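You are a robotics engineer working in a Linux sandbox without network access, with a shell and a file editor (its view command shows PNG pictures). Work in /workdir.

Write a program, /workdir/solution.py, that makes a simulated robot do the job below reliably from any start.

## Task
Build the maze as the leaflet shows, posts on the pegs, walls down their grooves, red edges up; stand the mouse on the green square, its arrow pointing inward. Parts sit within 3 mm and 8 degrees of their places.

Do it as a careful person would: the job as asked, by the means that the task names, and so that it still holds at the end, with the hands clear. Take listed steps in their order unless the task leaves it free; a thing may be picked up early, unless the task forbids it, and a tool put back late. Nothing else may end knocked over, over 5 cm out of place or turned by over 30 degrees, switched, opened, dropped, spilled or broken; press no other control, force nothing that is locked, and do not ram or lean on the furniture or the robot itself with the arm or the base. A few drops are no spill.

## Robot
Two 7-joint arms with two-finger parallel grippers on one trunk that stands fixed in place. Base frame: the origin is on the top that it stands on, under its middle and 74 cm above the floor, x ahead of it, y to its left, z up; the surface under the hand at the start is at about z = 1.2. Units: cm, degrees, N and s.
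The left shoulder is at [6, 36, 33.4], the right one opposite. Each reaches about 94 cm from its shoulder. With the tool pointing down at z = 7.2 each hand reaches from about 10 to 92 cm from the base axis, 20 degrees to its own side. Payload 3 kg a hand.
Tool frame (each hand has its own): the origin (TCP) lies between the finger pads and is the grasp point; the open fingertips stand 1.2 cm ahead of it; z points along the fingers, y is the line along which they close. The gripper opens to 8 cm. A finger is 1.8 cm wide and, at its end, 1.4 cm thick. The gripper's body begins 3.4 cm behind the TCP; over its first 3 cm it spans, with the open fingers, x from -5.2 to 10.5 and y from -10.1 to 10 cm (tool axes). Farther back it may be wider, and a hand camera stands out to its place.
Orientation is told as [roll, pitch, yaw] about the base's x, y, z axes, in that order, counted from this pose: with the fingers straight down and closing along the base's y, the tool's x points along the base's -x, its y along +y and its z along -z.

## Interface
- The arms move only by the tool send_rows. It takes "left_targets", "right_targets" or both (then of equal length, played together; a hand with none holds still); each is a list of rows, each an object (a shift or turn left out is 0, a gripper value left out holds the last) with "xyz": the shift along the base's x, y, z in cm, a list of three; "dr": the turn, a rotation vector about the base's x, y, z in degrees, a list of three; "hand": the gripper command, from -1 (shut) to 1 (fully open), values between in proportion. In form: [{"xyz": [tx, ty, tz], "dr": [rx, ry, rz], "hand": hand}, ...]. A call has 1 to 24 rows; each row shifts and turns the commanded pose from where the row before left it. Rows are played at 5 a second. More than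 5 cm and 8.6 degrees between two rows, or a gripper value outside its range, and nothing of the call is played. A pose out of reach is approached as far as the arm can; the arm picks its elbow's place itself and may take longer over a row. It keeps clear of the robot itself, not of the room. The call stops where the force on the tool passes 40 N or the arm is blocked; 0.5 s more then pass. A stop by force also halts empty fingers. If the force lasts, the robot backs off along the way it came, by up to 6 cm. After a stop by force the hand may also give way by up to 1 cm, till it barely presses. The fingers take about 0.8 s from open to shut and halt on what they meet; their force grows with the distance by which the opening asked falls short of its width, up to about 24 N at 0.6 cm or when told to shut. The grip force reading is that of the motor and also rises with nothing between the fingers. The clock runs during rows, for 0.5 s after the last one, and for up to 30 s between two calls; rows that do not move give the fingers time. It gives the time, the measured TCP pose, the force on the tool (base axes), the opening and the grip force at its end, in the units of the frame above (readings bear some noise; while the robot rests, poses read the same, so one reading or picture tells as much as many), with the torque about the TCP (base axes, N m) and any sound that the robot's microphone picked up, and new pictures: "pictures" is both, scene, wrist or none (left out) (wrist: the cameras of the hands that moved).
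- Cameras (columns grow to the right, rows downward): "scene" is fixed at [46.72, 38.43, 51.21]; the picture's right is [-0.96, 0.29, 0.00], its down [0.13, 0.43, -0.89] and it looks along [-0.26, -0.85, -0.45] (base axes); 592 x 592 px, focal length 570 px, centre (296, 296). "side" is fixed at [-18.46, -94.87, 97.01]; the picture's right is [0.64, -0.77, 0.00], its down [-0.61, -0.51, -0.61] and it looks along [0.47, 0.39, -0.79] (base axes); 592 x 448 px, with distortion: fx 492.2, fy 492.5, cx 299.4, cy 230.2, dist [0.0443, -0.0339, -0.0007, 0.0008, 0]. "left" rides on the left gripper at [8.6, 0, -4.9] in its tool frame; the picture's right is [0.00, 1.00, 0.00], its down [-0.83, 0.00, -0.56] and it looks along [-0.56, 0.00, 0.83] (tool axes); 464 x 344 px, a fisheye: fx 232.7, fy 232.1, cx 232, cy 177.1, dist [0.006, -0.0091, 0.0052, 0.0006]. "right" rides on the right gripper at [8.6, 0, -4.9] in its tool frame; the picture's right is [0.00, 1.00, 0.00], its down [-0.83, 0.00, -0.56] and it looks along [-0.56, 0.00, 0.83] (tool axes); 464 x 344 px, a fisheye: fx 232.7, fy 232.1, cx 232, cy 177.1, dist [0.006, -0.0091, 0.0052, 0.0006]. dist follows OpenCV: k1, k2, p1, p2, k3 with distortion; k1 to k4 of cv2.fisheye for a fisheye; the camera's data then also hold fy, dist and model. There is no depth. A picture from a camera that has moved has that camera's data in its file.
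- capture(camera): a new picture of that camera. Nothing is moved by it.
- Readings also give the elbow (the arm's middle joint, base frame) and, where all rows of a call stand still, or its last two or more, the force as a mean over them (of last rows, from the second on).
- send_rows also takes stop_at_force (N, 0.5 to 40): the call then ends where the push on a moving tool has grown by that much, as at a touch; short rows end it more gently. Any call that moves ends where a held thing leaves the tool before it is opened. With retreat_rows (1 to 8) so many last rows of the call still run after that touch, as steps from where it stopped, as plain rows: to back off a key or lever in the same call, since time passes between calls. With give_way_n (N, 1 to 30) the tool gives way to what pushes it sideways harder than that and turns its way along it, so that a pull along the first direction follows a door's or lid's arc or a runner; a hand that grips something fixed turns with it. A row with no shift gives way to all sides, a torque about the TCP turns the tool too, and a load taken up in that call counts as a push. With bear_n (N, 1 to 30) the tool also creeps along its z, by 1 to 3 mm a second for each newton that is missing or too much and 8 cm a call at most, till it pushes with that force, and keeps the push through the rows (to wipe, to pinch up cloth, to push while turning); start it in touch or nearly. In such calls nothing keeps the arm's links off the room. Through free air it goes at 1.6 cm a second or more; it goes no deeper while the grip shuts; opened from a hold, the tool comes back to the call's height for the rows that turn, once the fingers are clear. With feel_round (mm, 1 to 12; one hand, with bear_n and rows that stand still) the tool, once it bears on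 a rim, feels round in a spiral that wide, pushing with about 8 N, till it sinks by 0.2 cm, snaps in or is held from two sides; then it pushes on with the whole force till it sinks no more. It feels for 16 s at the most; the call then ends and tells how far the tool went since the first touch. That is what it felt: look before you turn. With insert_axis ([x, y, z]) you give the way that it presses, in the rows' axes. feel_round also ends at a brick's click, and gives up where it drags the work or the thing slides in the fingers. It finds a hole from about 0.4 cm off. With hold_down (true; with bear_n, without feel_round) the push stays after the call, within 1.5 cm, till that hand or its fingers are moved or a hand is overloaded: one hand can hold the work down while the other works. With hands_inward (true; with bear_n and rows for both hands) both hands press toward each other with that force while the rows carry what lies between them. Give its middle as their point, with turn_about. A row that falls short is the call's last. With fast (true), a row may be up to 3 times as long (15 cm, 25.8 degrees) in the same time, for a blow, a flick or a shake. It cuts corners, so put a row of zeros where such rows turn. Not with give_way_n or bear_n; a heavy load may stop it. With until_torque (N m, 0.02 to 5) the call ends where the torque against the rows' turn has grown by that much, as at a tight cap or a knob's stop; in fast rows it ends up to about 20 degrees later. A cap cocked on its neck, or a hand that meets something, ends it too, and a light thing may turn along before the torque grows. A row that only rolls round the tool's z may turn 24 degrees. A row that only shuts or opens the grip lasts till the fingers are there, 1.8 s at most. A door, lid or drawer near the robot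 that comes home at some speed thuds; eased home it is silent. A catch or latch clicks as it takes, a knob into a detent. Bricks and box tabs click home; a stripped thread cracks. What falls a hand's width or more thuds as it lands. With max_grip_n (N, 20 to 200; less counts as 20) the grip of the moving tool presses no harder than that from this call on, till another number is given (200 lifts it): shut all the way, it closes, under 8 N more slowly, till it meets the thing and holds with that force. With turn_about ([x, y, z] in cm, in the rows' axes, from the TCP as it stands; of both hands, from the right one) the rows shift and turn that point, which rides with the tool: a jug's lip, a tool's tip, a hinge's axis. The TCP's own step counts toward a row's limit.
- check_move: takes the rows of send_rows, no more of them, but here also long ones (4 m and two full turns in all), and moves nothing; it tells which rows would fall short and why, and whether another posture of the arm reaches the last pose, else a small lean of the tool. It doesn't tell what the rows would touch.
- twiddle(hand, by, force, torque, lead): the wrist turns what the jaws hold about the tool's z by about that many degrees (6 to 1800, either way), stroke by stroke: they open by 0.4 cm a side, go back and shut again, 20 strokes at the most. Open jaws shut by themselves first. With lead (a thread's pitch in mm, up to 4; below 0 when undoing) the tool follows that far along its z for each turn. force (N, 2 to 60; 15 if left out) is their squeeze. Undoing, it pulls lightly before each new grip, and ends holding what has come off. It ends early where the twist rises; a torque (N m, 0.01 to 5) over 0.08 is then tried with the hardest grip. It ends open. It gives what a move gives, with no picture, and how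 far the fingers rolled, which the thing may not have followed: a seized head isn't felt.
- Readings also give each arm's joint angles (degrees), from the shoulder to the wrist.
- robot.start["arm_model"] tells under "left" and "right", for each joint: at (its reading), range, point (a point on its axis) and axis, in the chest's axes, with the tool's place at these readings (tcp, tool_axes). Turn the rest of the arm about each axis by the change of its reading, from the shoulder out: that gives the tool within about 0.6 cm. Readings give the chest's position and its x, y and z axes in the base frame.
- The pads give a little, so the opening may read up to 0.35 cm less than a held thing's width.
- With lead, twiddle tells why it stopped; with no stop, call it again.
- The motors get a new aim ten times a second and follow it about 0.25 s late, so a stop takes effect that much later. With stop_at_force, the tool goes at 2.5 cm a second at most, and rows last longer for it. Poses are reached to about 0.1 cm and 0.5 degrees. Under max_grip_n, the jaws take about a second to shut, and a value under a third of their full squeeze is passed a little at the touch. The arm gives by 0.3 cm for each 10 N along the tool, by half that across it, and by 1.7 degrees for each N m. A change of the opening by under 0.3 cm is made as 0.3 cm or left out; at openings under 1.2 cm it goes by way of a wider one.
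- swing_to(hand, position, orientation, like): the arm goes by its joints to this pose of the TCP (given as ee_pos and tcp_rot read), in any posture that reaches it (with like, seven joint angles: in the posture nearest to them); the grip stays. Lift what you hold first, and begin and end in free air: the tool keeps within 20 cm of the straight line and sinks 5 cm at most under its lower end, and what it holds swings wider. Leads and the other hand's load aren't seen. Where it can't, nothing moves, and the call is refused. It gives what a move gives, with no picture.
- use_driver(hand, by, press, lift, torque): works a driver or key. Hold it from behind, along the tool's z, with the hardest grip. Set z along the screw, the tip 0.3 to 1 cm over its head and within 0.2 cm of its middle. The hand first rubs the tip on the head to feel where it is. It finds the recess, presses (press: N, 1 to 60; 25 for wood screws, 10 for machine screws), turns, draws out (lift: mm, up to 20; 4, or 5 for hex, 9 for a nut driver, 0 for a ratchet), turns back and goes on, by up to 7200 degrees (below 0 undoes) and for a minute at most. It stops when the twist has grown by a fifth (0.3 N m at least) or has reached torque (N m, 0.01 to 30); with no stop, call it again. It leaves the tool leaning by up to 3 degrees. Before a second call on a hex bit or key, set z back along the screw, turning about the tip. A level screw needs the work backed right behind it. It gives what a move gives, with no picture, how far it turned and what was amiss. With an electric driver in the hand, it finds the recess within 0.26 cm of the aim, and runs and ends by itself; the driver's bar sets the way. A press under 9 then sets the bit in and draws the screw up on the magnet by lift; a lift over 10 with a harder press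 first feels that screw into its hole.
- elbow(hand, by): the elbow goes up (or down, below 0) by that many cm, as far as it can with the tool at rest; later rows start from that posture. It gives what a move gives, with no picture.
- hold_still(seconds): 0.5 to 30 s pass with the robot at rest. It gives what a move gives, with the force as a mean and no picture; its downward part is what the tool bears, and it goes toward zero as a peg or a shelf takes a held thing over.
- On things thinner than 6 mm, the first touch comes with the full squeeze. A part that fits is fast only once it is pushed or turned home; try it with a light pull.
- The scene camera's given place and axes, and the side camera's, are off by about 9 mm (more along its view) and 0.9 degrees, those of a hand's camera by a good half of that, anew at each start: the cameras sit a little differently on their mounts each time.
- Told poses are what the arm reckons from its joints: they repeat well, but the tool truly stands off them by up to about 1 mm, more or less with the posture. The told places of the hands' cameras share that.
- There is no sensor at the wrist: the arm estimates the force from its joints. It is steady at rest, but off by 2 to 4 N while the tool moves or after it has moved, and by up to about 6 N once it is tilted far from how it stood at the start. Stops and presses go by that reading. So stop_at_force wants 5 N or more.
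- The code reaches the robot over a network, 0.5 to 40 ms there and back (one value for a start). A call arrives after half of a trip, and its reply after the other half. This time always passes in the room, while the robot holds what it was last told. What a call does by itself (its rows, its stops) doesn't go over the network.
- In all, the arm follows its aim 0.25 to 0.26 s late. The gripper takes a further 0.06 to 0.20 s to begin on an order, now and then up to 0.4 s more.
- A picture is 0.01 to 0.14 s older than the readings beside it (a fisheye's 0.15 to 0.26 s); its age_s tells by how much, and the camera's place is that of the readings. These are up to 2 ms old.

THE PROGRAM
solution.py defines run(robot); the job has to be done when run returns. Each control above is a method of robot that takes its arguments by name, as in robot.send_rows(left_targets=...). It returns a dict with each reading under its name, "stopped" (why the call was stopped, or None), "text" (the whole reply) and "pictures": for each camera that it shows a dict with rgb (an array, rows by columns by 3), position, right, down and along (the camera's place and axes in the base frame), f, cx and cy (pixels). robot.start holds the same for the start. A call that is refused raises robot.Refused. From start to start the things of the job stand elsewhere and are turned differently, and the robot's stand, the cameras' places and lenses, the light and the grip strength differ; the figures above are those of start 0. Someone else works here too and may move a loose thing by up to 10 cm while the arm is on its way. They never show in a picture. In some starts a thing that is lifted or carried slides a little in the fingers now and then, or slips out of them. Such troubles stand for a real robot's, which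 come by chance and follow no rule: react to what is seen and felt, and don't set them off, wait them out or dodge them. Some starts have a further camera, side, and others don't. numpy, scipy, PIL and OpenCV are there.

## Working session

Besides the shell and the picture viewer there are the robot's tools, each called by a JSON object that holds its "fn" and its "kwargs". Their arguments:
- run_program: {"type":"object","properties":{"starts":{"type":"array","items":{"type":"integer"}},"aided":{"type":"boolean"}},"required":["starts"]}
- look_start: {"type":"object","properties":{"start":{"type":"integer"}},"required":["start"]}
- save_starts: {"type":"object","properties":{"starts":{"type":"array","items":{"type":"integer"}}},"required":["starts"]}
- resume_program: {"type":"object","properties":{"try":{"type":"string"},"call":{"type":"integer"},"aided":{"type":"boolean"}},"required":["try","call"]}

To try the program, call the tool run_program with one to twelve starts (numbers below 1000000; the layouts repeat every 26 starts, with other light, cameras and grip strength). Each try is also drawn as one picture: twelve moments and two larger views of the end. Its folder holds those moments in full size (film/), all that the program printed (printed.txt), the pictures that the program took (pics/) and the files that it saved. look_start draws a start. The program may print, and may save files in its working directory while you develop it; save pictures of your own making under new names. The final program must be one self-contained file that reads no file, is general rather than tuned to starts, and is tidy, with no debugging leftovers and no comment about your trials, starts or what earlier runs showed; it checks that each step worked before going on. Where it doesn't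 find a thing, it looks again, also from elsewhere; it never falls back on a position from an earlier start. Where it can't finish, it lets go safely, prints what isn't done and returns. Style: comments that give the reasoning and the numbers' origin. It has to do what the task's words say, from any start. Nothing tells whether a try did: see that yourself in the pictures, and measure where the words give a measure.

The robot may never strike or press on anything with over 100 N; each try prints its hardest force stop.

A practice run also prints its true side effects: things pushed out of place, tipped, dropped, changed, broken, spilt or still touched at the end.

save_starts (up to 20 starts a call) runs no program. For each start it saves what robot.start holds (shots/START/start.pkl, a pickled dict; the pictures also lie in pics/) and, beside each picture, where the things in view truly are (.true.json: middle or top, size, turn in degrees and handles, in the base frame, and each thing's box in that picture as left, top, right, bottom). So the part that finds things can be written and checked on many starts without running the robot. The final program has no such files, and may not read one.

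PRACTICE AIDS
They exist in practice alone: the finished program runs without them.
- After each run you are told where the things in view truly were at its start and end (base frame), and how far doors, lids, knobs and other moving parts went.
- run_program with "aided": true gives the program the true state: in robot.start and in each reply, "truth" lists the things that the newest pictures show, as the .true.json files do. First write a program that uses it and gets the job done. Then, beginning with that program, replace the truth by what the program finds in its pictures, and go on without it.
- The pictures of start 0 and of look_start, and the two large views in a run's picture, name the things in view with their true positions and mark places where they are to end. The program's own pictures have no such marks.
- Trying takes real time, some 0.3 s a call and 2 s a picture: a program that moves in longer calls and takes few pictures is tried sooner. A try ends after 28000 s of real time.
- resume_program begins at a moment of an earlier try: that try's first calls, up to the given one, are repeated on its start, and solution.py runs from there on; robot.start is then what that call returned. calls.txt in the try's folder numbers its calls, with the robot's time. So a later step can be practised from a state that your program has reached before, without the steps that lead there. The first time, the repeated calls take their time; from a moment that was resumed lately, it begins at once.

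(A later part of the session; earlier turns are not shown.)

```bash
cd /workdir; ls -la src dev runs; wc -l src/*.py; cat src/0*.py src/10_geometry.py src/20_kit.py
```

```text
dev:
total 140
drwxr-xr-x 2 agent agent 4096 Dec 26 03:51 .
drwxr-xr-x 9 agent agent 4096 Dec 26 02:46 ..
-rw-r--r-- 1 agent agent 2004 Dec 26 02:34 base.py
-rw-r--r-- 1 agent agent  383 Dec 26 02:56 build.py
-rw-r--r-- 1 agent agent  943 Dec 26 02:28 cam.py
-rw-r--r-- 1 agent agent  954 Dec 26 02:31 col.py
-rw-r--r-- 1 agent agent 1501 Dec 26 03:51 dry.py
-rw-r--r-- 1 agent agent 2427 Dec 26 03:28 feas.py
-rw-r--r-- 1 agent agent 4475 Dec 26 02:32 geo.py
-rw-r--r-- 1 agent agent 1770 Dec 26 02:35 geo2.py
-rw-r--r-- 1 agent agent 2002 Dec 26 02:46 geo3.py
-rw-r--r-- 1 agent agent 1358 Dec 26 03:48 hard.py
-rw-r--r-- 1 agent agent 2045 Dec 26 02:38 kin.py
-rw-r--r-- 1 agent agent 1162 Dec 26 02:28 leaf.py
-rw-r--r-- 1 agent agent  537 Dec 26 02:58 lib.py
-rw-r--r-- 1 agent agent 1316 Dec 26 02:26 montage.py
-rw-r--r-- 1 agent agent  492 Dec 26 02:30 o1.py
-rw-r--r-- 1 agent agent  802 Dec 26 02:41 o2.py
-rw-r--r-- 1 agent agent 1103 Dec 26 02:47 o3.py
-rw-r--r-- 1 agent agent 1651 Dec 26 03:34 o4.py
-rw-r--r-- 1 agent agent  994 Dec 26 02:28 show.py
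-rw-r--r-- 1 agent agent 1137 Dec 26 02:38 t1.py
-rw-r--r-- 1 agent agent  950 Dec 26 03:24 t10.py
-rw-r--r-- 1 agent agent  976 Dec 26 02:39 t2.py
-rw-r--r-- 1 agent agent  516 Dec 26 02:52 t3.py
-rw-r--r-- 1 agent agent  594 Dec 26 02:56 t4.py
-rw-r--r-- 1 agent agent  593 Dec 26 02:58 t5.py
-rw-r--r-- 1 agent agent  735 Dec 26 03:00 t6.py
-rw-r--r-- 1 agent agent  702 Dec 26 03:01 t7.py
-rw-r--r-- 1 agent agent 1183 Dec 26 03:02 t8.py
-rw-r--r-- 1 agent agent 1418 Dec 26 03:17 t9.py
-rw-r--r-- 1 agent agent  470 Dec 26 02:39 truth.py
-rw-r--r-- 1 agent agent  835 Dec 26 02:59 x1.py
-rw-r--r-- 1 agent agent 1800 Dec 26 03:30 x2.py

runs:
total 88
drwxr-xr-x 22 agent agent 4096 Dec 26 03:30 .
drwxr-xr-x  9 agent agent 4096 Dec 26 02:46 ..
drwxr-xr-x  3 agent agent 4096 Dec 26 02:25 002_start1
drwxr-xr-x  4 agent agent 4096 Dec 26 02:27 004_start0
drwxr-xr-x  4 agent agent 4096 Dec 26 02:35 005_start0
drwxr-xr-x  4 agent agent 4096 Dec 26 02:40 006_start0
drwxr-xr-x  4 agent agent 4096 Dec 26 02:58 007_start21
drwxr-xr-x  4 agent agent 4096 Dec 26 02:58 007_start4
drwxr-xr-x  4 agent agent 4096 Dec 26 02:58 007_start6
drwxr-xr-x  4 agent agent 4096 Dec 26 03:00 008_start0
drwxr-xr-x  4 agent agent 4096 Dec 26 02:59 008_start12
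drwxr-xr-x  4 agent agent 4096 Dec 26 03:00 008_start21
drwxr-xr-x  4 agent agent 4096 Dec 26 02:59 008_start25
drwxr-xr-x  4 agent agent 4096 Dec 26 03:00 008_start6
drwxr-xr-x  4 agent agent 4096 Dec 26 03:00 008_start9
drwxr-xr-x  4 agent agent 4096 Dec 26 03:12 009_start12
drwxr-xr-x  4 agent agent 4096 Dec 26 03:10 009_start21
drwxr-xr-x  4 agent agent 4096 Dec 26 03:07 009_start4
drwxr-xr-x  4 agent agent 4096 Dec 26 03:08 009_start6
drwxr-xr-x  4 agent agent 4096 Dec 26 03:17 010_start6
drwxr-xr-x  4 agent agent 4096 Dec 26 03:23 011_start6
drwxr-xr-x  4 agent agent 4096 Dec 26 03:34 012_start19

src:
total 100
drwxr-xr-x 2 agent agent  4096 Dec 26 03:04 .
drwxr-xr-x 9 agent agent  4096 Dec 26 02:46 ..
-rw-r--r-- 1 agent agent  1177 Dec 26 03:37 05_dev.py
-rw-r--r-- 1 agent agent  3029 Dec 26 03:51 10_geometry.py
-rw-r--r-- 1 agent agent  7426 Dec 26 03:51 20_kit.py
-rw-r--r-- 1 agent agent  8470 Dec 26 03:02 30_view.py
-rw-r--r-- 1 agent agent 11079 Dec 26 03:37 40_arm.py
-rw-r--r-- 1 agent agent 11220 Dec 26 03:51 50_room.py
-rw-r--r-- 1 agent agent  5344 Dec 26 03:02 60_sight.py
-rw-r--r-- 1 agent agent 10439 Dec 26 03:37 70_survey.py
-rw-r--r-- 1 agent agent 11046 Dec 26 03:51 80_plan.py
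-rw-r--r-- 1 agent agent  6097 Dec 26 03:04 90_work.py
   14 src/05_dev.py
   91 src/10_geometry.py
  168 src/20_kit.py
  156 src/30_view.py
  225 src/40_arm.py
  195 src/50_room.py
   93 src/60_sight.py
  203 src/70_survey.py
  202 src/80_plan.py
  132 src/90_work.py
 1479 total
import pickle as _pickle, time as _time #DEV
_N=[0]; _T0=_time.process_time(); _F=[] #DEV
def _out(*a): #DEV
    if not _F: _F.append(open('log.txt','w')) #DEV
    print(*a, file=_F[0], flush=True) #DEV
def note(*a): _out('  #', *a) #DEV
def log(name, arm): #DEV
    r, s = arm.reading, arm.side #DEV
    _out(f"    {r['t']:.1f} {s[0]} {name} {r[s+'_ee_pos']} {r[s+'_tcp_rot']} F{r[s+'_wrist_force']} w{r[s+'_grip_width']} g{r[s+'_finger_force']} j{[round(x) for x in r[s+'_joint angles']]}", ('STOP ' + r['stopped'][:230]) if r['stopped'] else '') #DEV
    if any(w in r['text'] for w in ('thud', 'click', 'crack', 'microphone', 'sound', 'heard')): _out('    TEXT', r['text'][-300:].replace('\n', ' | '), [k for k in r if 'right' not in k and 'left' not in k]) #DEV
def keep(view, picture, arm): #DEV
    _N[0] += 1 #DEV
    _pickle.dump({'pic': picture, 'tool': view.tool, 'mount': view.mount, 'opening': view.opening, 'side': arm.side, 'held': arm.held and (arm.held.kind, arm.held.frame), 'reading': {k: v for k, v in arm.reading.items() if k != 'pictures'}}, open(f'v{_N[0]:03d}.pkl', 'wb')) #DEV
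    _out(f'  # view v{_N[0]:03d} cpu {_time.process_time()-_T0:.0f}') #DEV
import functools
import itertools

import cv2
import numpy as np
from scipy.optimize import least_squares
from scipy.spatial.transform import Rotation


# ---------------------------------------------------------------------------
# Poses: 4 x 4 matrices; lengths in cm, angles in degrees
# ---------------------------------------------------------------------------

def pose(rotation=np.eye(3), place=(0, 0, 0)):
    matrix = np.eye(4)
    matrix[:3, :3], matrix[:3, 3] = rotation, place
    return matrix


def shift(x=0.0, y=0.0, z=0.0):
    return pose(place=(x, y, z))


def turn(axis, angle):
    return pose(Rotation.from_euler(axis, angle, degrees=True).as_matrix())


def inv(matrix):
    return pose(matrix[:3, :3].T, -matrix[:3, :3].T @ matrix[:3, 3])


def apply(matrix, points):
    return np.asarray(points, float) @ matrix[:3, :3].T + matrix[:3, 3]


def twist(six):
    """The pose of a shift (3 numbers) and a rotation vector (3 numbers)."""
    return pose(Rotation.from_rotvec(six[3:], degrees=True).as_matrix(), six[:3])


def untwist(matrix):
    return np.r_[matrix[:3, 3], Rotation.from_matrix(matrix[:3, :3]).as_rotvec(degrees=True)]


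def flat(x, y, yaw, z=0.0):
    """An upright pose."""
    return shift(x, y, z) @ turn('z', yaw)


def yaw_of(matrix):
    return np.degrees(np.arctan2(matrix[1, 0], matrix[0, 0]))


def norm(vector):
    return np.linalg.norm(vector, axis=-1)


def apart(first, second):
    """The level distance between two poses."""
    return norm(first[:2, 3] - second[:2, 3])


DOWN = pose(np.diag([-1.0, 1.0, -1.0]))  # the tool at roll = pitch = yaw = 0


class Boxes:
    """A set of boxes, each given as (pose, lowest corner, highest corner)."""

    def __init__(self, boxes):
        self.list = list(boxes)
        frames = [inv(frame @ pose(place=np.add(low, high) / 2)) for frame, low, high in self.list]
        self.frames = np.reshape(frames, (-1, 4, 4))
        self.half = np.reshape([np.subtract(high, low) / 2 for _, low, high in self.list], (-1, 3))

    def _local(self, points):
        stacked = points @ self.frames[:, :3, :3].reshape(-1, 3).T
        return stacked.reshape(points.shape[:-1] + (len(self.list), 3)) + self.frames[:, :3, 3]

    def distance(self, points):
        """From each point to the nearest box (below 0 inside one)."""
        beyond = np.abs(self._local(points)) - self.half
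        signed = norm(np.maximum(beyond, 0)) + np.minimum(beyond.max(-1), 0)
        return signed.min(-1, initial=np.inf)

    def hide(self, eye, points, grow):
        """Which points lie behind a box; a box that holds the point itself does not count."""
        start, end, half = self._local(eye), self._local(points), self.half + grow
        with np.errstate(divide='ignore', invalid='ignore'):
            first, second = (-half - start) / (end - start), (half - start) / (end - start)
        enter, leave = np.minimum(first, second).max(-1), np.maximum(first, second).min(-1)
        return ((enter < leave) & (leave > 0) & (leave < 1)).any(-1)


# ---------------------------------------------------------------------------
# The kit, as measured in calibrated close-ups
# ---------------------------------------------------------------------------
# A part's frame lies in the middle of its foot, z up, x along a wall or along
# the mouse's arrow. The board's frame lies on the table under its middle, with
# x away from the open side.

PITCH = 9.6       # from peg to peg
FLOOR = 1.2       # the board's top over the table
HEIGHT = 3.6      # of posts and walls
PEG = (0.25, 2.2)  # half width, height
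CAP = 0.16        # how far the red reaches down the sides
HALF = {'post': (0.8, 0.8), 'wall': (4.25, 0.5), 'mouse': (2.85, 2.3)}  # with tongues and wheels
TALL = {'post': HEIGHT, 'wall': HEIGHT, 'mouse': 2.1}
WALL_BODY = 3.9   # half length of a wall without its tongues
SQUARE = 3.9      # half side of the green and of the chequered square
# The block between the mouse's wheels bears a white label with the arrow.
BLOCK_AT, BLOCK_HALF = -1.47, 1.18
ARROW = [(-2.25, -0.25), (-1.65, -0.25), (-1.65, -0.72), (-0.8, 0), (-1.65, 0.72), (-1.65, 0.25), (-2.25, 0.25)]
ALIKE = {'post': (0, 90, 180, 270), 'wall': (0, 180), 'mouse': (0,)}  # turns that change nothing

# The leaflet's steps 2 to 6. A node is (column, row), counted as in its plan
# "from above": column 0 to 4 from the left, row 0 to 3 from the open side.
LEAFLET = [
    [('post', (column, row)) for row in (2, 1) for column in (1, 2, 3)],
    [('wall', (3, 2), (3, 3)), ('wall', (2, 2), (3, 2)), ('wall', (2, 1), (2, 2))],
    [('wall', (1, 1), (1, 2)), ('wall', (1, 0), (1, 1)), ('wall', (3, 1), (4, 1))],
    [('wall', (1, 0), (2, 0)), ('wall', (2, 0), (3, 0)), ('wall', (3, 0), (4, 0))],
    [('mouse', (0.5, 0.5))],
]
# What its step 1 shows as standing already: the rim's posts and three of its sides.
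RIM = ([('post', (column, row)) for column in range(5) for row in range(4)
        if column in (0, 4) or row in (0, 3)]
       + [('wall', (column, 3), (column + 1, 3)) for column in range(4)]
       + [('wall', (column, row), (column, row + 1)) for column in (0, 4) for row in range(3)])
GREEN_CELL, CHEQUERED_CELL = (0.5, 0.5), (3.5, 2.5)


def node(column, row):
    return np.array([(row - 1.5) * PITCH, (2 - column) * PITCH, FLOOR])


def seat(slot):
    """Where the part of a slot stands, in the board's frame."""
    ends = [node(*end) for end in slot[1:]]
    along = ends[-1] - ends[0]
    return pose(place=np.mean(ends, 0)) @ turn('z', np.degrees(np.arctan2(along[1], along[0])))


def box_of(kind, frame):
    half_x, half_y = HALF[kind]
    return frame, (-half_x, -half_y, 0), (half_x, half_y, TALL[kind])


def solids(kind, frame):
    """A part as boxes; the mouse's are its circuit board with the chips, and its block with the wheels."""
    if kind != 'mouse':
        return [box_of(kind, frame)]
    half_x, half_y = HALF[kind]
    return [(frame, (-half_x, -2, 0), (half_x, 2, 0.7)),
            (frame, (BLOCK_AT - BLOCK_HALF, -half_y, 0), (BLOCK_AT + BLOCK_HALF, half_y, TALL[kind]))]


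def cloud(kind):
    """Points about 0.25 cm apart all through a part."""
    return np.vstack([list(itertools.product(*(np.linspace(a, b, int((b - a) / 0.25) + 2) for a, b in zip(low, high))))
                      for _, low, high in solids(kind, np.eye(4))])


CLOUD = {kind: cloud(kind) for kind in HALF}


RED, PRINT, PALE = range(3)  # the picture's channels: red, green or yellow, white
X, Y, Z, NONE = *np.eye(3), np.zeros(3)
EDGE = np.dtype([('point', float, 3), ('along', float, 3), ('out', float, 3),
                 ('front', float, 3), ('back', float, 3), ('channel', int)])


def edge(middle, along, offsets, out, front, back, channel):
    """Samples of an edge. The channel's value falls toward out; the edge shows
    where the face with normal front looks at the camera and back does not."""
    return np.array([(middle + offset * along, along, out, front, back, channel)
                     for offset in offsets], EDGE)


def moved(edges, frame):
    result = edges.copy()
    result['point'] = apply(frame, edges['point'])
    for field in ('along', 'out', 'front', 'back'):
        result[field] = edges[field] @ frame[:3, :3].T
    return result


def sides(kind):
    """A part's four sides: normal, direction, distance, and where to sample
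    them, clear of the corners, the grooves and the tongues."""
    for sign in (1, -1):
        if kind == 'post':
            legs = (-0.62, -0.5, -0.38, 0.38, 0.5, 0.62)
            yield sign * X, Y, HALF[kind][0], legs
            yield sign * Y, X, HALF[kind][1], legs
        else:
            yield sign * X, Y, WALL_BODY, (-0.36, -0.3, 0.3, 0.36)
            yield sign * Y, X, HALF[kind][1], np.linspace(-3.6, 3.6, 13)


def cap_edges(kind):
    """The outline of a part's red cap."""
    edges = []
    for normal, along, reach, offsets in sides(kind):
        top = normal * reach + HEIGHT * Z
        edges.append(edge(top, along, offsets, normal + Z, Z, normal, RED))
        edges.append(edge(top - CAP * Z, along, offsets, normal - Z, normal, NONE, RED))
    return np.concatenate(edges)


def body_edges(kind):
    """The outline of a part's white body: its foot and its upright corners."""
    edges = []
    for normal, along, reach, offsets in sides(kind):
        edges.append(edge(normal * reach, along, offsets, normal - Z, normal, NONE, PALE))
        width = WALL_BODY if kind == 'wall' and along is X else HALF[kind][1]
        for side in (along, -along):
            edges.append(edge(normal * reach + side * width, Z, np.linspace(0.3, 3.0, 7),
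                              normal + side, normal, side, PALE))
    return np.concatenate(edges)


def square_edges(middle, half, count, channel=PRINT):
    offsets = np.linspace(0.3 - half, half - 0.3, count)
    return [edge(middle + out * half, np.cross(Z, out), offsets, out, Z, NONE, channel)
            for out in (X, -X, Y, -Y)]


def label_edges():
    """The outlines of the mouse's label and of its arrow."""
    top = TALL['mouse'] * Z
    edges = square_edges(BLOCK_AT * X + top, BLOCK_HALF, 7, PALE)
    corners = np.c_[ARROW, np.zeros(len(ARROW))] + top
    for first, second in zip(corners, np.roll(corners, -1, 0)):
        length = norm(second - first)
        along = (second - first) / length
        offsets = (-0.2, 0, 0.2) if length > 1 else (0,)
        edges.append(edge((first + second) / 2, along, offsets, np.cross(along, Z), Z, NONE, RED))
    return np.concatenate(edges)


def board_edges():
    """The edges that are fixed to the board: the rim's caps and the printed squares."""
    edges = []
    for slot in RIM:
        cap = moved(cap_edges(slot[0]), seat(slot))
        neighbours = Boxes(box_of(other[0], seat(other)) for other in RIM if other != slot)
        edges.append(cap[neighbours.distance(cap['point']) > 0.11])
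    edges += square_edges(node(*GREEN_CELL), SQUARE, 12)
    for i, j in itertools.product(range(4), repeat=2):
        if (i + j) % 2 == 0:
            middle = node(*CHEQUERED_CELL) + np.array([i - 1.5, j - 1.5, 0]) * SQUARE / 2
            edges += square_edges(middle, SQUARE / 4, 3)
    return np.concatenate(edges)


TOP_EDGES = {'post': cap_edges('post'), 'wall': cap_edges('wall'), 'mouse': label_edges()}
ALL_EDGES = {kind: top if kind == 'mouse' else np.concatenate([top, body_edges(kind)])
             for kind, top in TOP_EDGES.items()}
BOARD_EDGES = board_edges()
```

```bash
cd /workdir; cat src/30_view.py src/40_arm.py
```

```text
# ---------------------------------------------------------------------------
# Pictures of a hand's camera, and fitting edges to them
# ---------------------------------------------------------------------------

def camera_pose(picture):
    axes = np.array([picture['right'], picture['down'], picture['along']]).T
    return pose(Rotation.from_matrix(axes).as_matrix(), picture['position'])


def tint(rgb):
    """A channel that is 0 on wood and on all greys, high on red, low on green and yellow.

    Wood and greys span a plane in colour space, about 1.12 R - 2 G + 0.91 B = 0.
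    It is fitted anew to follow the colour cast, and held near that by a weak pull."""
    usual = np.array([1.12, -2.0, 0.91]) / norm(np.array([1.12, -2.0, 0.91]))
    colours, normal = rgb[::3, ::3].reshape(-1, 3).astype(float), usual
    for _ in range(6):
        weight = 1 / (1 + (colours @ normal / 2.5) ** 2) ** 2
        moment = (colours.T * weight) @ colours + 2e4 * (np.eye(3) - np.outer(usual, usual))
        normal = np.linalg.eigh(moment)[1][:, 0]
    return (rgb @ (normal * -2 / normal[1])).astype(np.float32)


class View:
    """A fisheye picture with the pose of the tool that took it."""

    def __init__(self, picture, tool, mount, opening):
        self.rgb, self.tool, self.mount, self.opening = picture['rgb'], tool, mount, opening
        self.focal = np.array([picture['f'], picture['fy']])
        self.centre = np.array([picture['cx'], picture['cy']])
        self.lens = np.r_[picture['dist'][::-1], 1]
        red = tint(self.rgb)
        self.channels = {RED: red, PRINT: -red, PALE: self.rgb[..., 2].astype(np.float32)}
        # Even small, blurred caps reach 30 in that channel; wood and blue stay under 12.
        self.reds = (cv2.GaussianBlur(red, (0, 0), 0.8) > 20).astype(np.uint8)
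        # The image circle leaves the corners black.
        self.lit = cv2.erode(cv2.morphologyEx((self.rgb.max(2) > 6).astype(np.uint8), cv2.MORPH_CLOSE,
                                              np.ones((9, 9))), np.ones((7, 7)))

    @property
    def camera(self):
        return self.tool @ self.mount

    def pixels(self, points):
        """Where points, given in the camera's frame, show."""
        across = np.hypot(points[..., 0], points[..., 1]) + 1e-12
        angle = np.arctan2(across, points[..., 2])
        bent = angle * np.polyval(self.lens, np.minimum(angle, 1.3) ** 2) / across
        return points[..., :2] * bent[..., None] * self.focal + self.centre

    def scale(self, frame):
        """Pixels to the cm at a thing."""
        return self.focal[0] / norm(frame[:3, 3] - self.camera[:3, 3])

    def project(self, points):
        return self.pixels(apply(inv(self.camera), points))

    def onto(self, pixels, height):
        """Where the rays of these pixels meet a level plane."""
        bent = (np.asarray(pixels) - self.centre) / self.focal
        radius = angle = norm(bent) + 1e-12
        for _ in range(4):
            angle = radius / np.polyval(self.lens, np.minimum(angle, 1.3) ** 2)
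        rays = np.concatenate([bent * (np.sin(angle) / radius)[..., None], np.cos(angle)[..., None]], -1)
        rays, eye = rays @ self.camera[:3, :3].T, self.camera[:3, 3]
        return eye + rays * ((height - eye[2]) / np.minimum(rays[..., 2:], -1e-3))

    def patches(self, mask, height):
        """The connected patches of a mask, laid on a level plane: for each its
        pose (x along its length), its length and its width."""
        _, labels, stats, _ = cv2.connectedComponentsWithStats(mask.astype(np.uint8) & self.lit)
        for label in np.flatnonzero(stats[1:, cv2.CC_STAT_AREA] >= 8) + 1:
            points = self.onto(np.argwhere(labels == label)[:, ::-1], height)[:, :2]
            (x, y), (length, width), yaw = cv2.minAreaRect(points.astype(np.float32))
            yield flat(x, y, yaw + 90 * (width > length)), max(length, width), min(length, width)

    @staticmethod
    def sample(image, pixels):
        pixels = pixels.astype(np.float32)
        return cv2.remap(image, pixels[..., 0], pixels[..., 1], cv2.INTER_LINEAR)

    def fingers(self):
        """The fingers as boxes; they thicken from 1.4 cm at the pad to 2.6 cm at the root."""
        return [(self.tool @ turn('z', side), (-1.0, self.opening / 2, low), (1.0, self.opening / 2 + thick, high))
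                for side in (0, 180) for low, high, thick in ((-0.6, 1.2, 1.4), (-3.4, -0.6, 2.6))]

    def shows(self, points, blockers):
        """Which points lie within the picture with nothing before them."""
        seen = apply(inv(self.camera), points)
        inside = (seen[:, 2] > 0) & (self.sample(self.lit, self.pixels(seen)[None])[0] > 0)
        return inside & ~Boxes(self.fingers() + list(blockers)).hide(self.camera[:3, 3], points, 0.12)

    def trace(self, edges, frame, reach, blockers=()):
        """Looks for the edges of a thing at frame, up to reach pixels to either side.

        Returns the samples found, as (points in the thing's frame, pixels, normals
        in the picture), and how many should have shown."""
        to_camera = inv(self.camera) @ frame
        seen = moved(edges, to_camera)
        points = seen['point']
        keep = ((points * seen['front']).sum(1) < 0) & ((points * seen['back']).sum(1) >= 0)
        keep &= self.shows(apply(frame, edges['point']), blockers)
        at = self.pixels(points)
        along = self.pixels(points + 0.01 * seen['along']) - at
        normal = np.c_[-along[:, 1], along[:, 0]] / (norm(along)[:, None] + 1e-12)
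        normal *= np.sign(((self.pixels(points + 0.01 * seen['out']) - at) * normal).sum(1))[:, None]
        steps = np.arange(-reach - 2, reach + 2.01, 0.25)
        lines = at[:, None] + steps[:, None] * normal[:, None]
        keep &= self.sample(self.lit, lines).all(1)
        if not keep.any():
            return (np.zeros((0, 3)), np.zeros((0, 2)), np.zeros((0, 2))), 0
        edges, at, normal, lines = edges[keep], at[keep], normal[keep], lines[keep]
        profile = np.choose(edges['channel'][:, None],
                            [self.sample(self.channels[key], lines) for key in (RED, PRINT, PALE)])
        # The steepest fall, nearer ones preferred; then the centre of the fall round it.
        fall, middles = np.maximum(-np.diff(profile), 0), (steps[1:] + steps[:-1]) / 2
        smooth = cv2.GaussianBlur(fall, (9, 1), 2) * np.exp(-0.5 * (middles / reach) ** 2)
        found = middles[np.where(np.abs(middles) <= reach, smooth, 0).argmax(1)]
        for _ in range(3):
            weight = fall * np.clip(4.5 - 2 * np.abs(middles - found[:, None]), 0, 1)
            found = (weight * middles).sum(1) / (weight.sum(1) + 1e-6)
        # The grain is under 2 grey levels; the kit's edges fall by 30 and more.
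        good = (weight.sum(1) > 16) & (np.abs(found) < reach)
        return (edges['point'][good], (at + found[:, None] * normal)[good], normal[good]), len(edges)

    def misses(self, traced, to_camera):
        """By how many pixels the traced samples miss, with the thing at this pose in the camera's frame."""
        points, pixels, normals = traced
        return ((self.pixels(apply(to_camera, points)) - pixels) * normals).sum(1)


def solve(misses, start, spread, scale):
    """Robust least squares: misses(x) in pixels, good to about scale; x is
    expected within spread of 0."""
    x, spread = np.array(start, float), np.asarray(spread, float)
    for _ in range(5):
        miss = misses(x)
        slope = np.array([(misses(x + step) - miss) / 1e-3 for step in np.eye(len(x)) * 1e-3])
        weight = 1 / (1 + (miss / scale) ** 2) ** 2 / scale ** 2
        x -= np.linalg.solve((slope * weight) @ slope.T + np.diag(spread ** -2.0),
                             (slope * weight) @ miss + x / spread ** 2)
    return x


def fit(view, edges, frame, spread, reaches, blockers=()):
    """Moves a thing from frame, by about spread at the most along and about its
    own axes, till its edges meet the picture's. Returns its pose and the share
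    of the edge samples that then lie within 0.7 pixels."""
    to_camera, x = inv(view.camera) @ frame, np.zeros(6)
    for reach in reaches:
        traced, due = view.trace(edges, frame @ twist(x), reach, blockers)
        x = solve(lambda x: view.misses(traced, to_camera @ twist(x)), x, spread, max(0.4, reach / 2.5))
    hits = np.abs(view.misses(traced, to_camera @ twist(x))) < 0.7
    return frame @ twist(x), hits.sum() / max(due, 8)


# ---------------------------------------------------------------------------
# An arm: its joints, its shape and its moves
# ---------------------------------------------------------------------------

class Failed(Exception):
    """A step did not work; the text says which."""


class Slipped(Failed):
    """A part has left the fingers at this pose."""

    def __init__(self, kind, frame):
        super().__init__(f'a {kind} slipped out of the fingers')
        self.kind, self.frame = kind, frame


class Held:
    """A part in a hand: its pose in the tool's frame, and the opening that the fingers read on it."""

    def __init__(self, kind, frame, width):
        self.kind, self.frame, self.width = kind, frame, width


def about(axis, angles):
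    """Rotation matrices about y or z for an array of angles in radians."""
    cos, sin, zero = np.cos(angles), np.sin(angles), np.zeros_like(angles)
    rows = ([cos, -sin, zero, sin, cos, zero, zero, zero, zero + 1] if axis == 'z' else
            [cos, zero, sin, zero, zero + 1, zero, -sin, zero, cos])
    return np.stack(rows, -1).reshape(-1, 3, 3)


def balls(xs, ys, zs, radius):
    return [(x, y, z, radius) for x in xs for y in ys for z in zs]


# The hand as balls (x, y, z, radius) in the tool's frame, from pictures of one hand by the other.
HAND = np.array(
    balls((-1.9, 1.9), np.linspace(-9.7, 9.7, 11), (-3.8,), 0.4)   # the body's lower edges
    + balls((-1.9, 1.9), (-9.7, 9.7), (-6,), 0.75)                 # its ends
    + balls((0,), np.linspace(-8, 8, 7), (-5.7, -8.6), 2.3)        # the body
    + balls((-5.1,), (-1.2, 1.2), (-4.7, -7.8), 0.4)               # the box on its back
    + [(9.3, 0, -6.2, 2.4), (5.5, 0, -7.6, 1.2)]                   # the camera on its stalk
    + [(0, 0, -13.5, 4.6), (0, -6.3, -13.5, 2.6), (0, 0, -19, 4.6), (0, 0, -23, 4.6)])  # the wrist


def finger_balls(opening):
    result = []
    for sign in (1, -1):
        for z, thick in ((1.0, 0.2), (1.0, 1.2), (0.2, 0.2), (0.2, 1.2), (-0.6, 0.2), (-0.6, 1.2), (-1.6, 1.8), (-2.6, 2.35)):
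            result += balls((-0.7, 0, 0.7), (sign * (opening / 2 + thick),), (z,), 0.2)
    return np.array(result)


def part_balls(kind, frame):
    """A held part as balls; frame is its pose in the tool's frame."""
    (half_x, half_y), radius = HALF[kind], 0.3
    result = np.array(balls(np.linspace(radius - half_x, half_x - radius, 2 + int(half_x)),
                            (radius - half_y, half_y - radius), (radius, TALL[kind] - radius), radius))
    result[:, :3] = apply(frame, result[:, :3])
    return result


class Arm:
    # Link lengths, as robot.start['arm_model'] tells them: shoulder to elbow, the
    # elbow's offset, elbow to wrist, the wrist's offset, wrist to TCP.
    UPPER, CROOK, FORE, OFFSET, HAND_LENGTH = 31.6, 8.25, 38.4, 8.8, 20.7
    # The balls of links(): wrist (2), forearm (4), elbow (3), upper arm (2), shoulder (2).
    LINK_RADII = np.array([4.8, 4.5, 3.5, 3.5, 6, 6, 5.7, 5.7, 5.7, 6, 6, 5.8, 5.8])

    def __init__(self, robot, side):
        self.robot, self.side, self.reading = robot, side, robot.start
        model = robot.start['arm_model'][side]
        self.shoulder = np.add(robot.start['chest position'], model['point'][0])
        self.range = np.array(model['range'])
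        # The left arm counts its joints 1, 3, 5 and 7 the other way round.
        self.sense = np.where(np.arange(7) % 2, 1, np.sign(model['axis'][0][2]))
        self.told_mount = inv(self.tool) @ camera_pose(robot.start['pictures'][side])
        self.mount = self.told_mount  # until the camera is calibrated
        self.held = None

    # -- readings --

    @property
    def tool(self):
        return (pose(place=self.reading[self.side + '_ee_pos'])
                @ turn('xyz', self.reading[self.side + '_tcp_rot']) @ DOWN)

    @property
    def joints(self):
        return np.array(self.reading[self.side + '_joint angles'])

    @property
    def opening(self):
        return self.reading[self.side + '_grip_width']

    def read(self, reading):
        self.reading = reading
        if self.held and self.opening < self.held.width - 0.5:
            lost, self.held = self.held, None
            log('SLIPPED', self) #DEV
            raise Slipped(lost.kind, self.tool @ lost.frame)

    def shape(self):
        """The hand, its fingers and what they hold, as balls."""
        return np.vstack([HAND, finger_balls(self.opening)] + ([part_balls(self.held.kind, self.held.frame)] if self.held else []))

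    # -- kinematics --

    def links(self, postures):
        """For rows of joint angles: the tool's poses and the middles of the links' balls."""
        q = np.radians(np.atleast_2d(postures) * self.sense).T
        root = about('z', q[0])
        upper = root @ about('y', q[1]) @ about('z', q[2])
        fore = upper @ about('y', q[3])
        wrist = fore @ about('z', q[4])
        hand = wrist @ about('y', q[5])
        elbow = self.shoulder + upper @ [self.CROOK, 0, self.UPPER]
        centre = elbow + fore @ [-self.CROOK, 0, self.FORE]
        tools = np.tile(np.eye(4), (q.shape[1], 1, 1))
        tools[:, :3, :3] = hand @ about('z', q[6])
        tools[:, :3, 3] = centre + hand @ [-self.OFFSET, 0, self.HAND_LENGTH]
        middles = ([centre + wrist @ at for at in ([0, 0, 0], [0, 7, 0], [0, 8, -9], [0, 6, -16], [0, 0, -24], [0, 0, -32])]
                   + [elbow + upper @ [0, y, 0] for y in (0, -5.5, 5.5)]
                   + [self.shoulder + upper @ [0, 0, z] for z in (22, 12)]
                   + [self.shoulder + root @ [0, y, 0] for y in (-7, 7)])
        return tools, np.stack(middles, 1)

    def postures(self, tool):
        """All postures that reach a pose, one for each degree of joint 7 and each branch."""
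        q7 = np.radians(np.arange(*self.range[6]) * self.sense[6])
        hand = tool[:3, :3] @ about('z', -q7)
        back = (self.shoulder - tool[:3, 3]) @ hand + [-self.OFFSET, 0, self.HAND_LENGTH]
        upper, fore = np.hypot(self.CROOK, self.UPPER), np.hypot(self.CROOK, self.FORE)
        found = []
        with np.errstate(invalid='ignore'):
            # The distance from wrist to shoulder sets the elbow, its direction joints 5 and 6.
            q4 = (np.arccos((norm(back) ** 2 - upper ** 2 - fore ** 2) / (2 * upper * fore))
                  + np.arctan2(self.CROOK, self.UPPER) + np.arctan2(self.CROOK, self.FORE))
            seen = -(about('y', -q4) @ [self.CROOK, 0, self.UPPER] + [-self.CROOK, 0, self.FORE])
            lean = np.arcsin(-back[:, 1] / seen[:, 0])
            for q5, side in itertools.product((lean, np.pi - lean), (1, -1)):
                q6 = np.arctan2(seen[:, 0] * np.cos(q5), seen[:, 2]) - np.arctan2(back[:, 0], back[:, 2])
                rest = hand @ about('y', -q6) @ about('z', -q5) @ about('y', -q4)
                found.append(np.c_[np.arctan2(side * rest[:, 1, 2], side * rest[:, 0, 2]), side * np.arccos(rest[:, 2, 2]),
                                   np.arctan2(side * rest[:, 2, 1], -side * rest[:, 2, 0]), q4, q5, q6, q7])
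            found = np.degrees(np.vstack(found)) * self.sense
            found[:, :6] = (found[:, :6] + 180) % 360 - 180
            # The elbow is straight at 27 degrees.
            return found[(self.play(found).min(1) > 1.5) & (found[:, 3] > 35)]

    def play(self, postures):
        """How far each joint is from its ends."""
        return np.minimum(postures - self.range[:, 0], self.range[:, 1] - postures)

    # -- moves --

    def rows_to(self, target, stride):
        """Rows along the straight line from the measured pose to target."""
        tool = self.tool
        way, swing = target[:3, 3] - tool[:3, 3], untwist(target @ inv(tool))[3:]
        count = int(np.ceil(max(norm(way) / stride, norm(swing) / min(8, 5 * stride), 1)))
        return [{'xyz': (way / count).tolist(), 'dr': (swing / count).tolist()}] * count

    def play_rows(self, rows, **options):
        """Tells whether all rows were played."""
        for first in range(0, len(rows), 24):
            self.read(self.robot.send_rows(**{self.side + '_targets': rows[first:first + 24]}, **options))
            log('rows', self) #DEV
            if self.reading['stopped']:
                return False
        return True

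    def can_reach(self, target):
        """Whether the robot itself finds the straight move to a pose clear."""
        row = {'xyz': (target[:3, 3] - self.tool[:3, 3]).tolist(), 'dr': untwist(target @ inv(self.tool))[3:].tolist()}
        text = self.robot.check_move(**{self.side + '_targets': [row]})['text']
        if 'short' in text: note('check_move:', text, self.joints.round().tolist(), target[:3, 3].round(1)) #DEV
        return 'short' not in text

    def move(self, target, stride=2.0, **options):
        """A straight move; tells whether it got there."""
        return (self.play_rows(self.rows_to(target, stride), **options)
                and norm(self.tool[:3, 3] - target[:3, 3]) < 0.5)

    def settle(self, target):
        """Moves on till the readings meet target as well as the joints' friction lets them."""
        for _ in range(3):
            if norm(self.tool[:3, 3] - target[:3, 3]) < 0.05 and norm(untwist(inv(self.tool) @ target)[3:]) < 0.35:
                break
            if not self.move(target, 1.0, stop_at_force=10):
                raise Failed('the hand was held up where it should be free')

    def rise(self, height):
        """Straight up till the TCP is this high."""
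        for _ in range(3):
            if self.tool[2, 3] < height - 0.5:
                self.move(shift(z=height - self.tool[2, 3]) @ self.tool, 1.5)

    def swing(self, posture):
        """Goes by the joints to a posture; tells whether the robot accepted that."""
        tool = self.links(posture)[0][0]
        angles = Rotation.from_matrix((tool @ DOWN)[:3, :3]).as_euler('xyz', degrees=True)
        try:
            self.read(self.robot.swing_to(hand=self.side, position=tool[:3, 3].tolist(),
                                          orientation=angles.tolist(), like=list(map(float, posture))))
        except self.robot.Refused:
            note('REFUSED swing', self.side, self.joints.round().tolist(), np.round(posture).tolist(), tool[:3, 3].round(1), angles.round()) #DEV
            return False
        log('swing(%d)' % np.abs(posture - self.joints).max(), self) #DEV
        if self.reading['stopped'] or norm(self.tool[:3, 3] - tool[:3, 3]) > 1:
            raise Failed(f'the {self.side} arm was stopped in a swing: {self.reading["stopped"]}')
        return True

    def jaws(self, opening):
        self.play_rows([{'hand': float(np.clip(opening / 4 - 1, -1, 1))}])

    def look(self):
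        """A picture at rest: it is up to 0.26 s old, and the arm follows its aim as late."""
        self.read(self.robot.hold_still(seconds=0.5))
        picture = self.robot.capture(camera=self.side)['pictures'][self.side]
        view = View(picture, camera_pose(picture) @ inv(self.told_mount), self.mount, self.opening)
        keep(view, picture, self) #DEV
        return view
```

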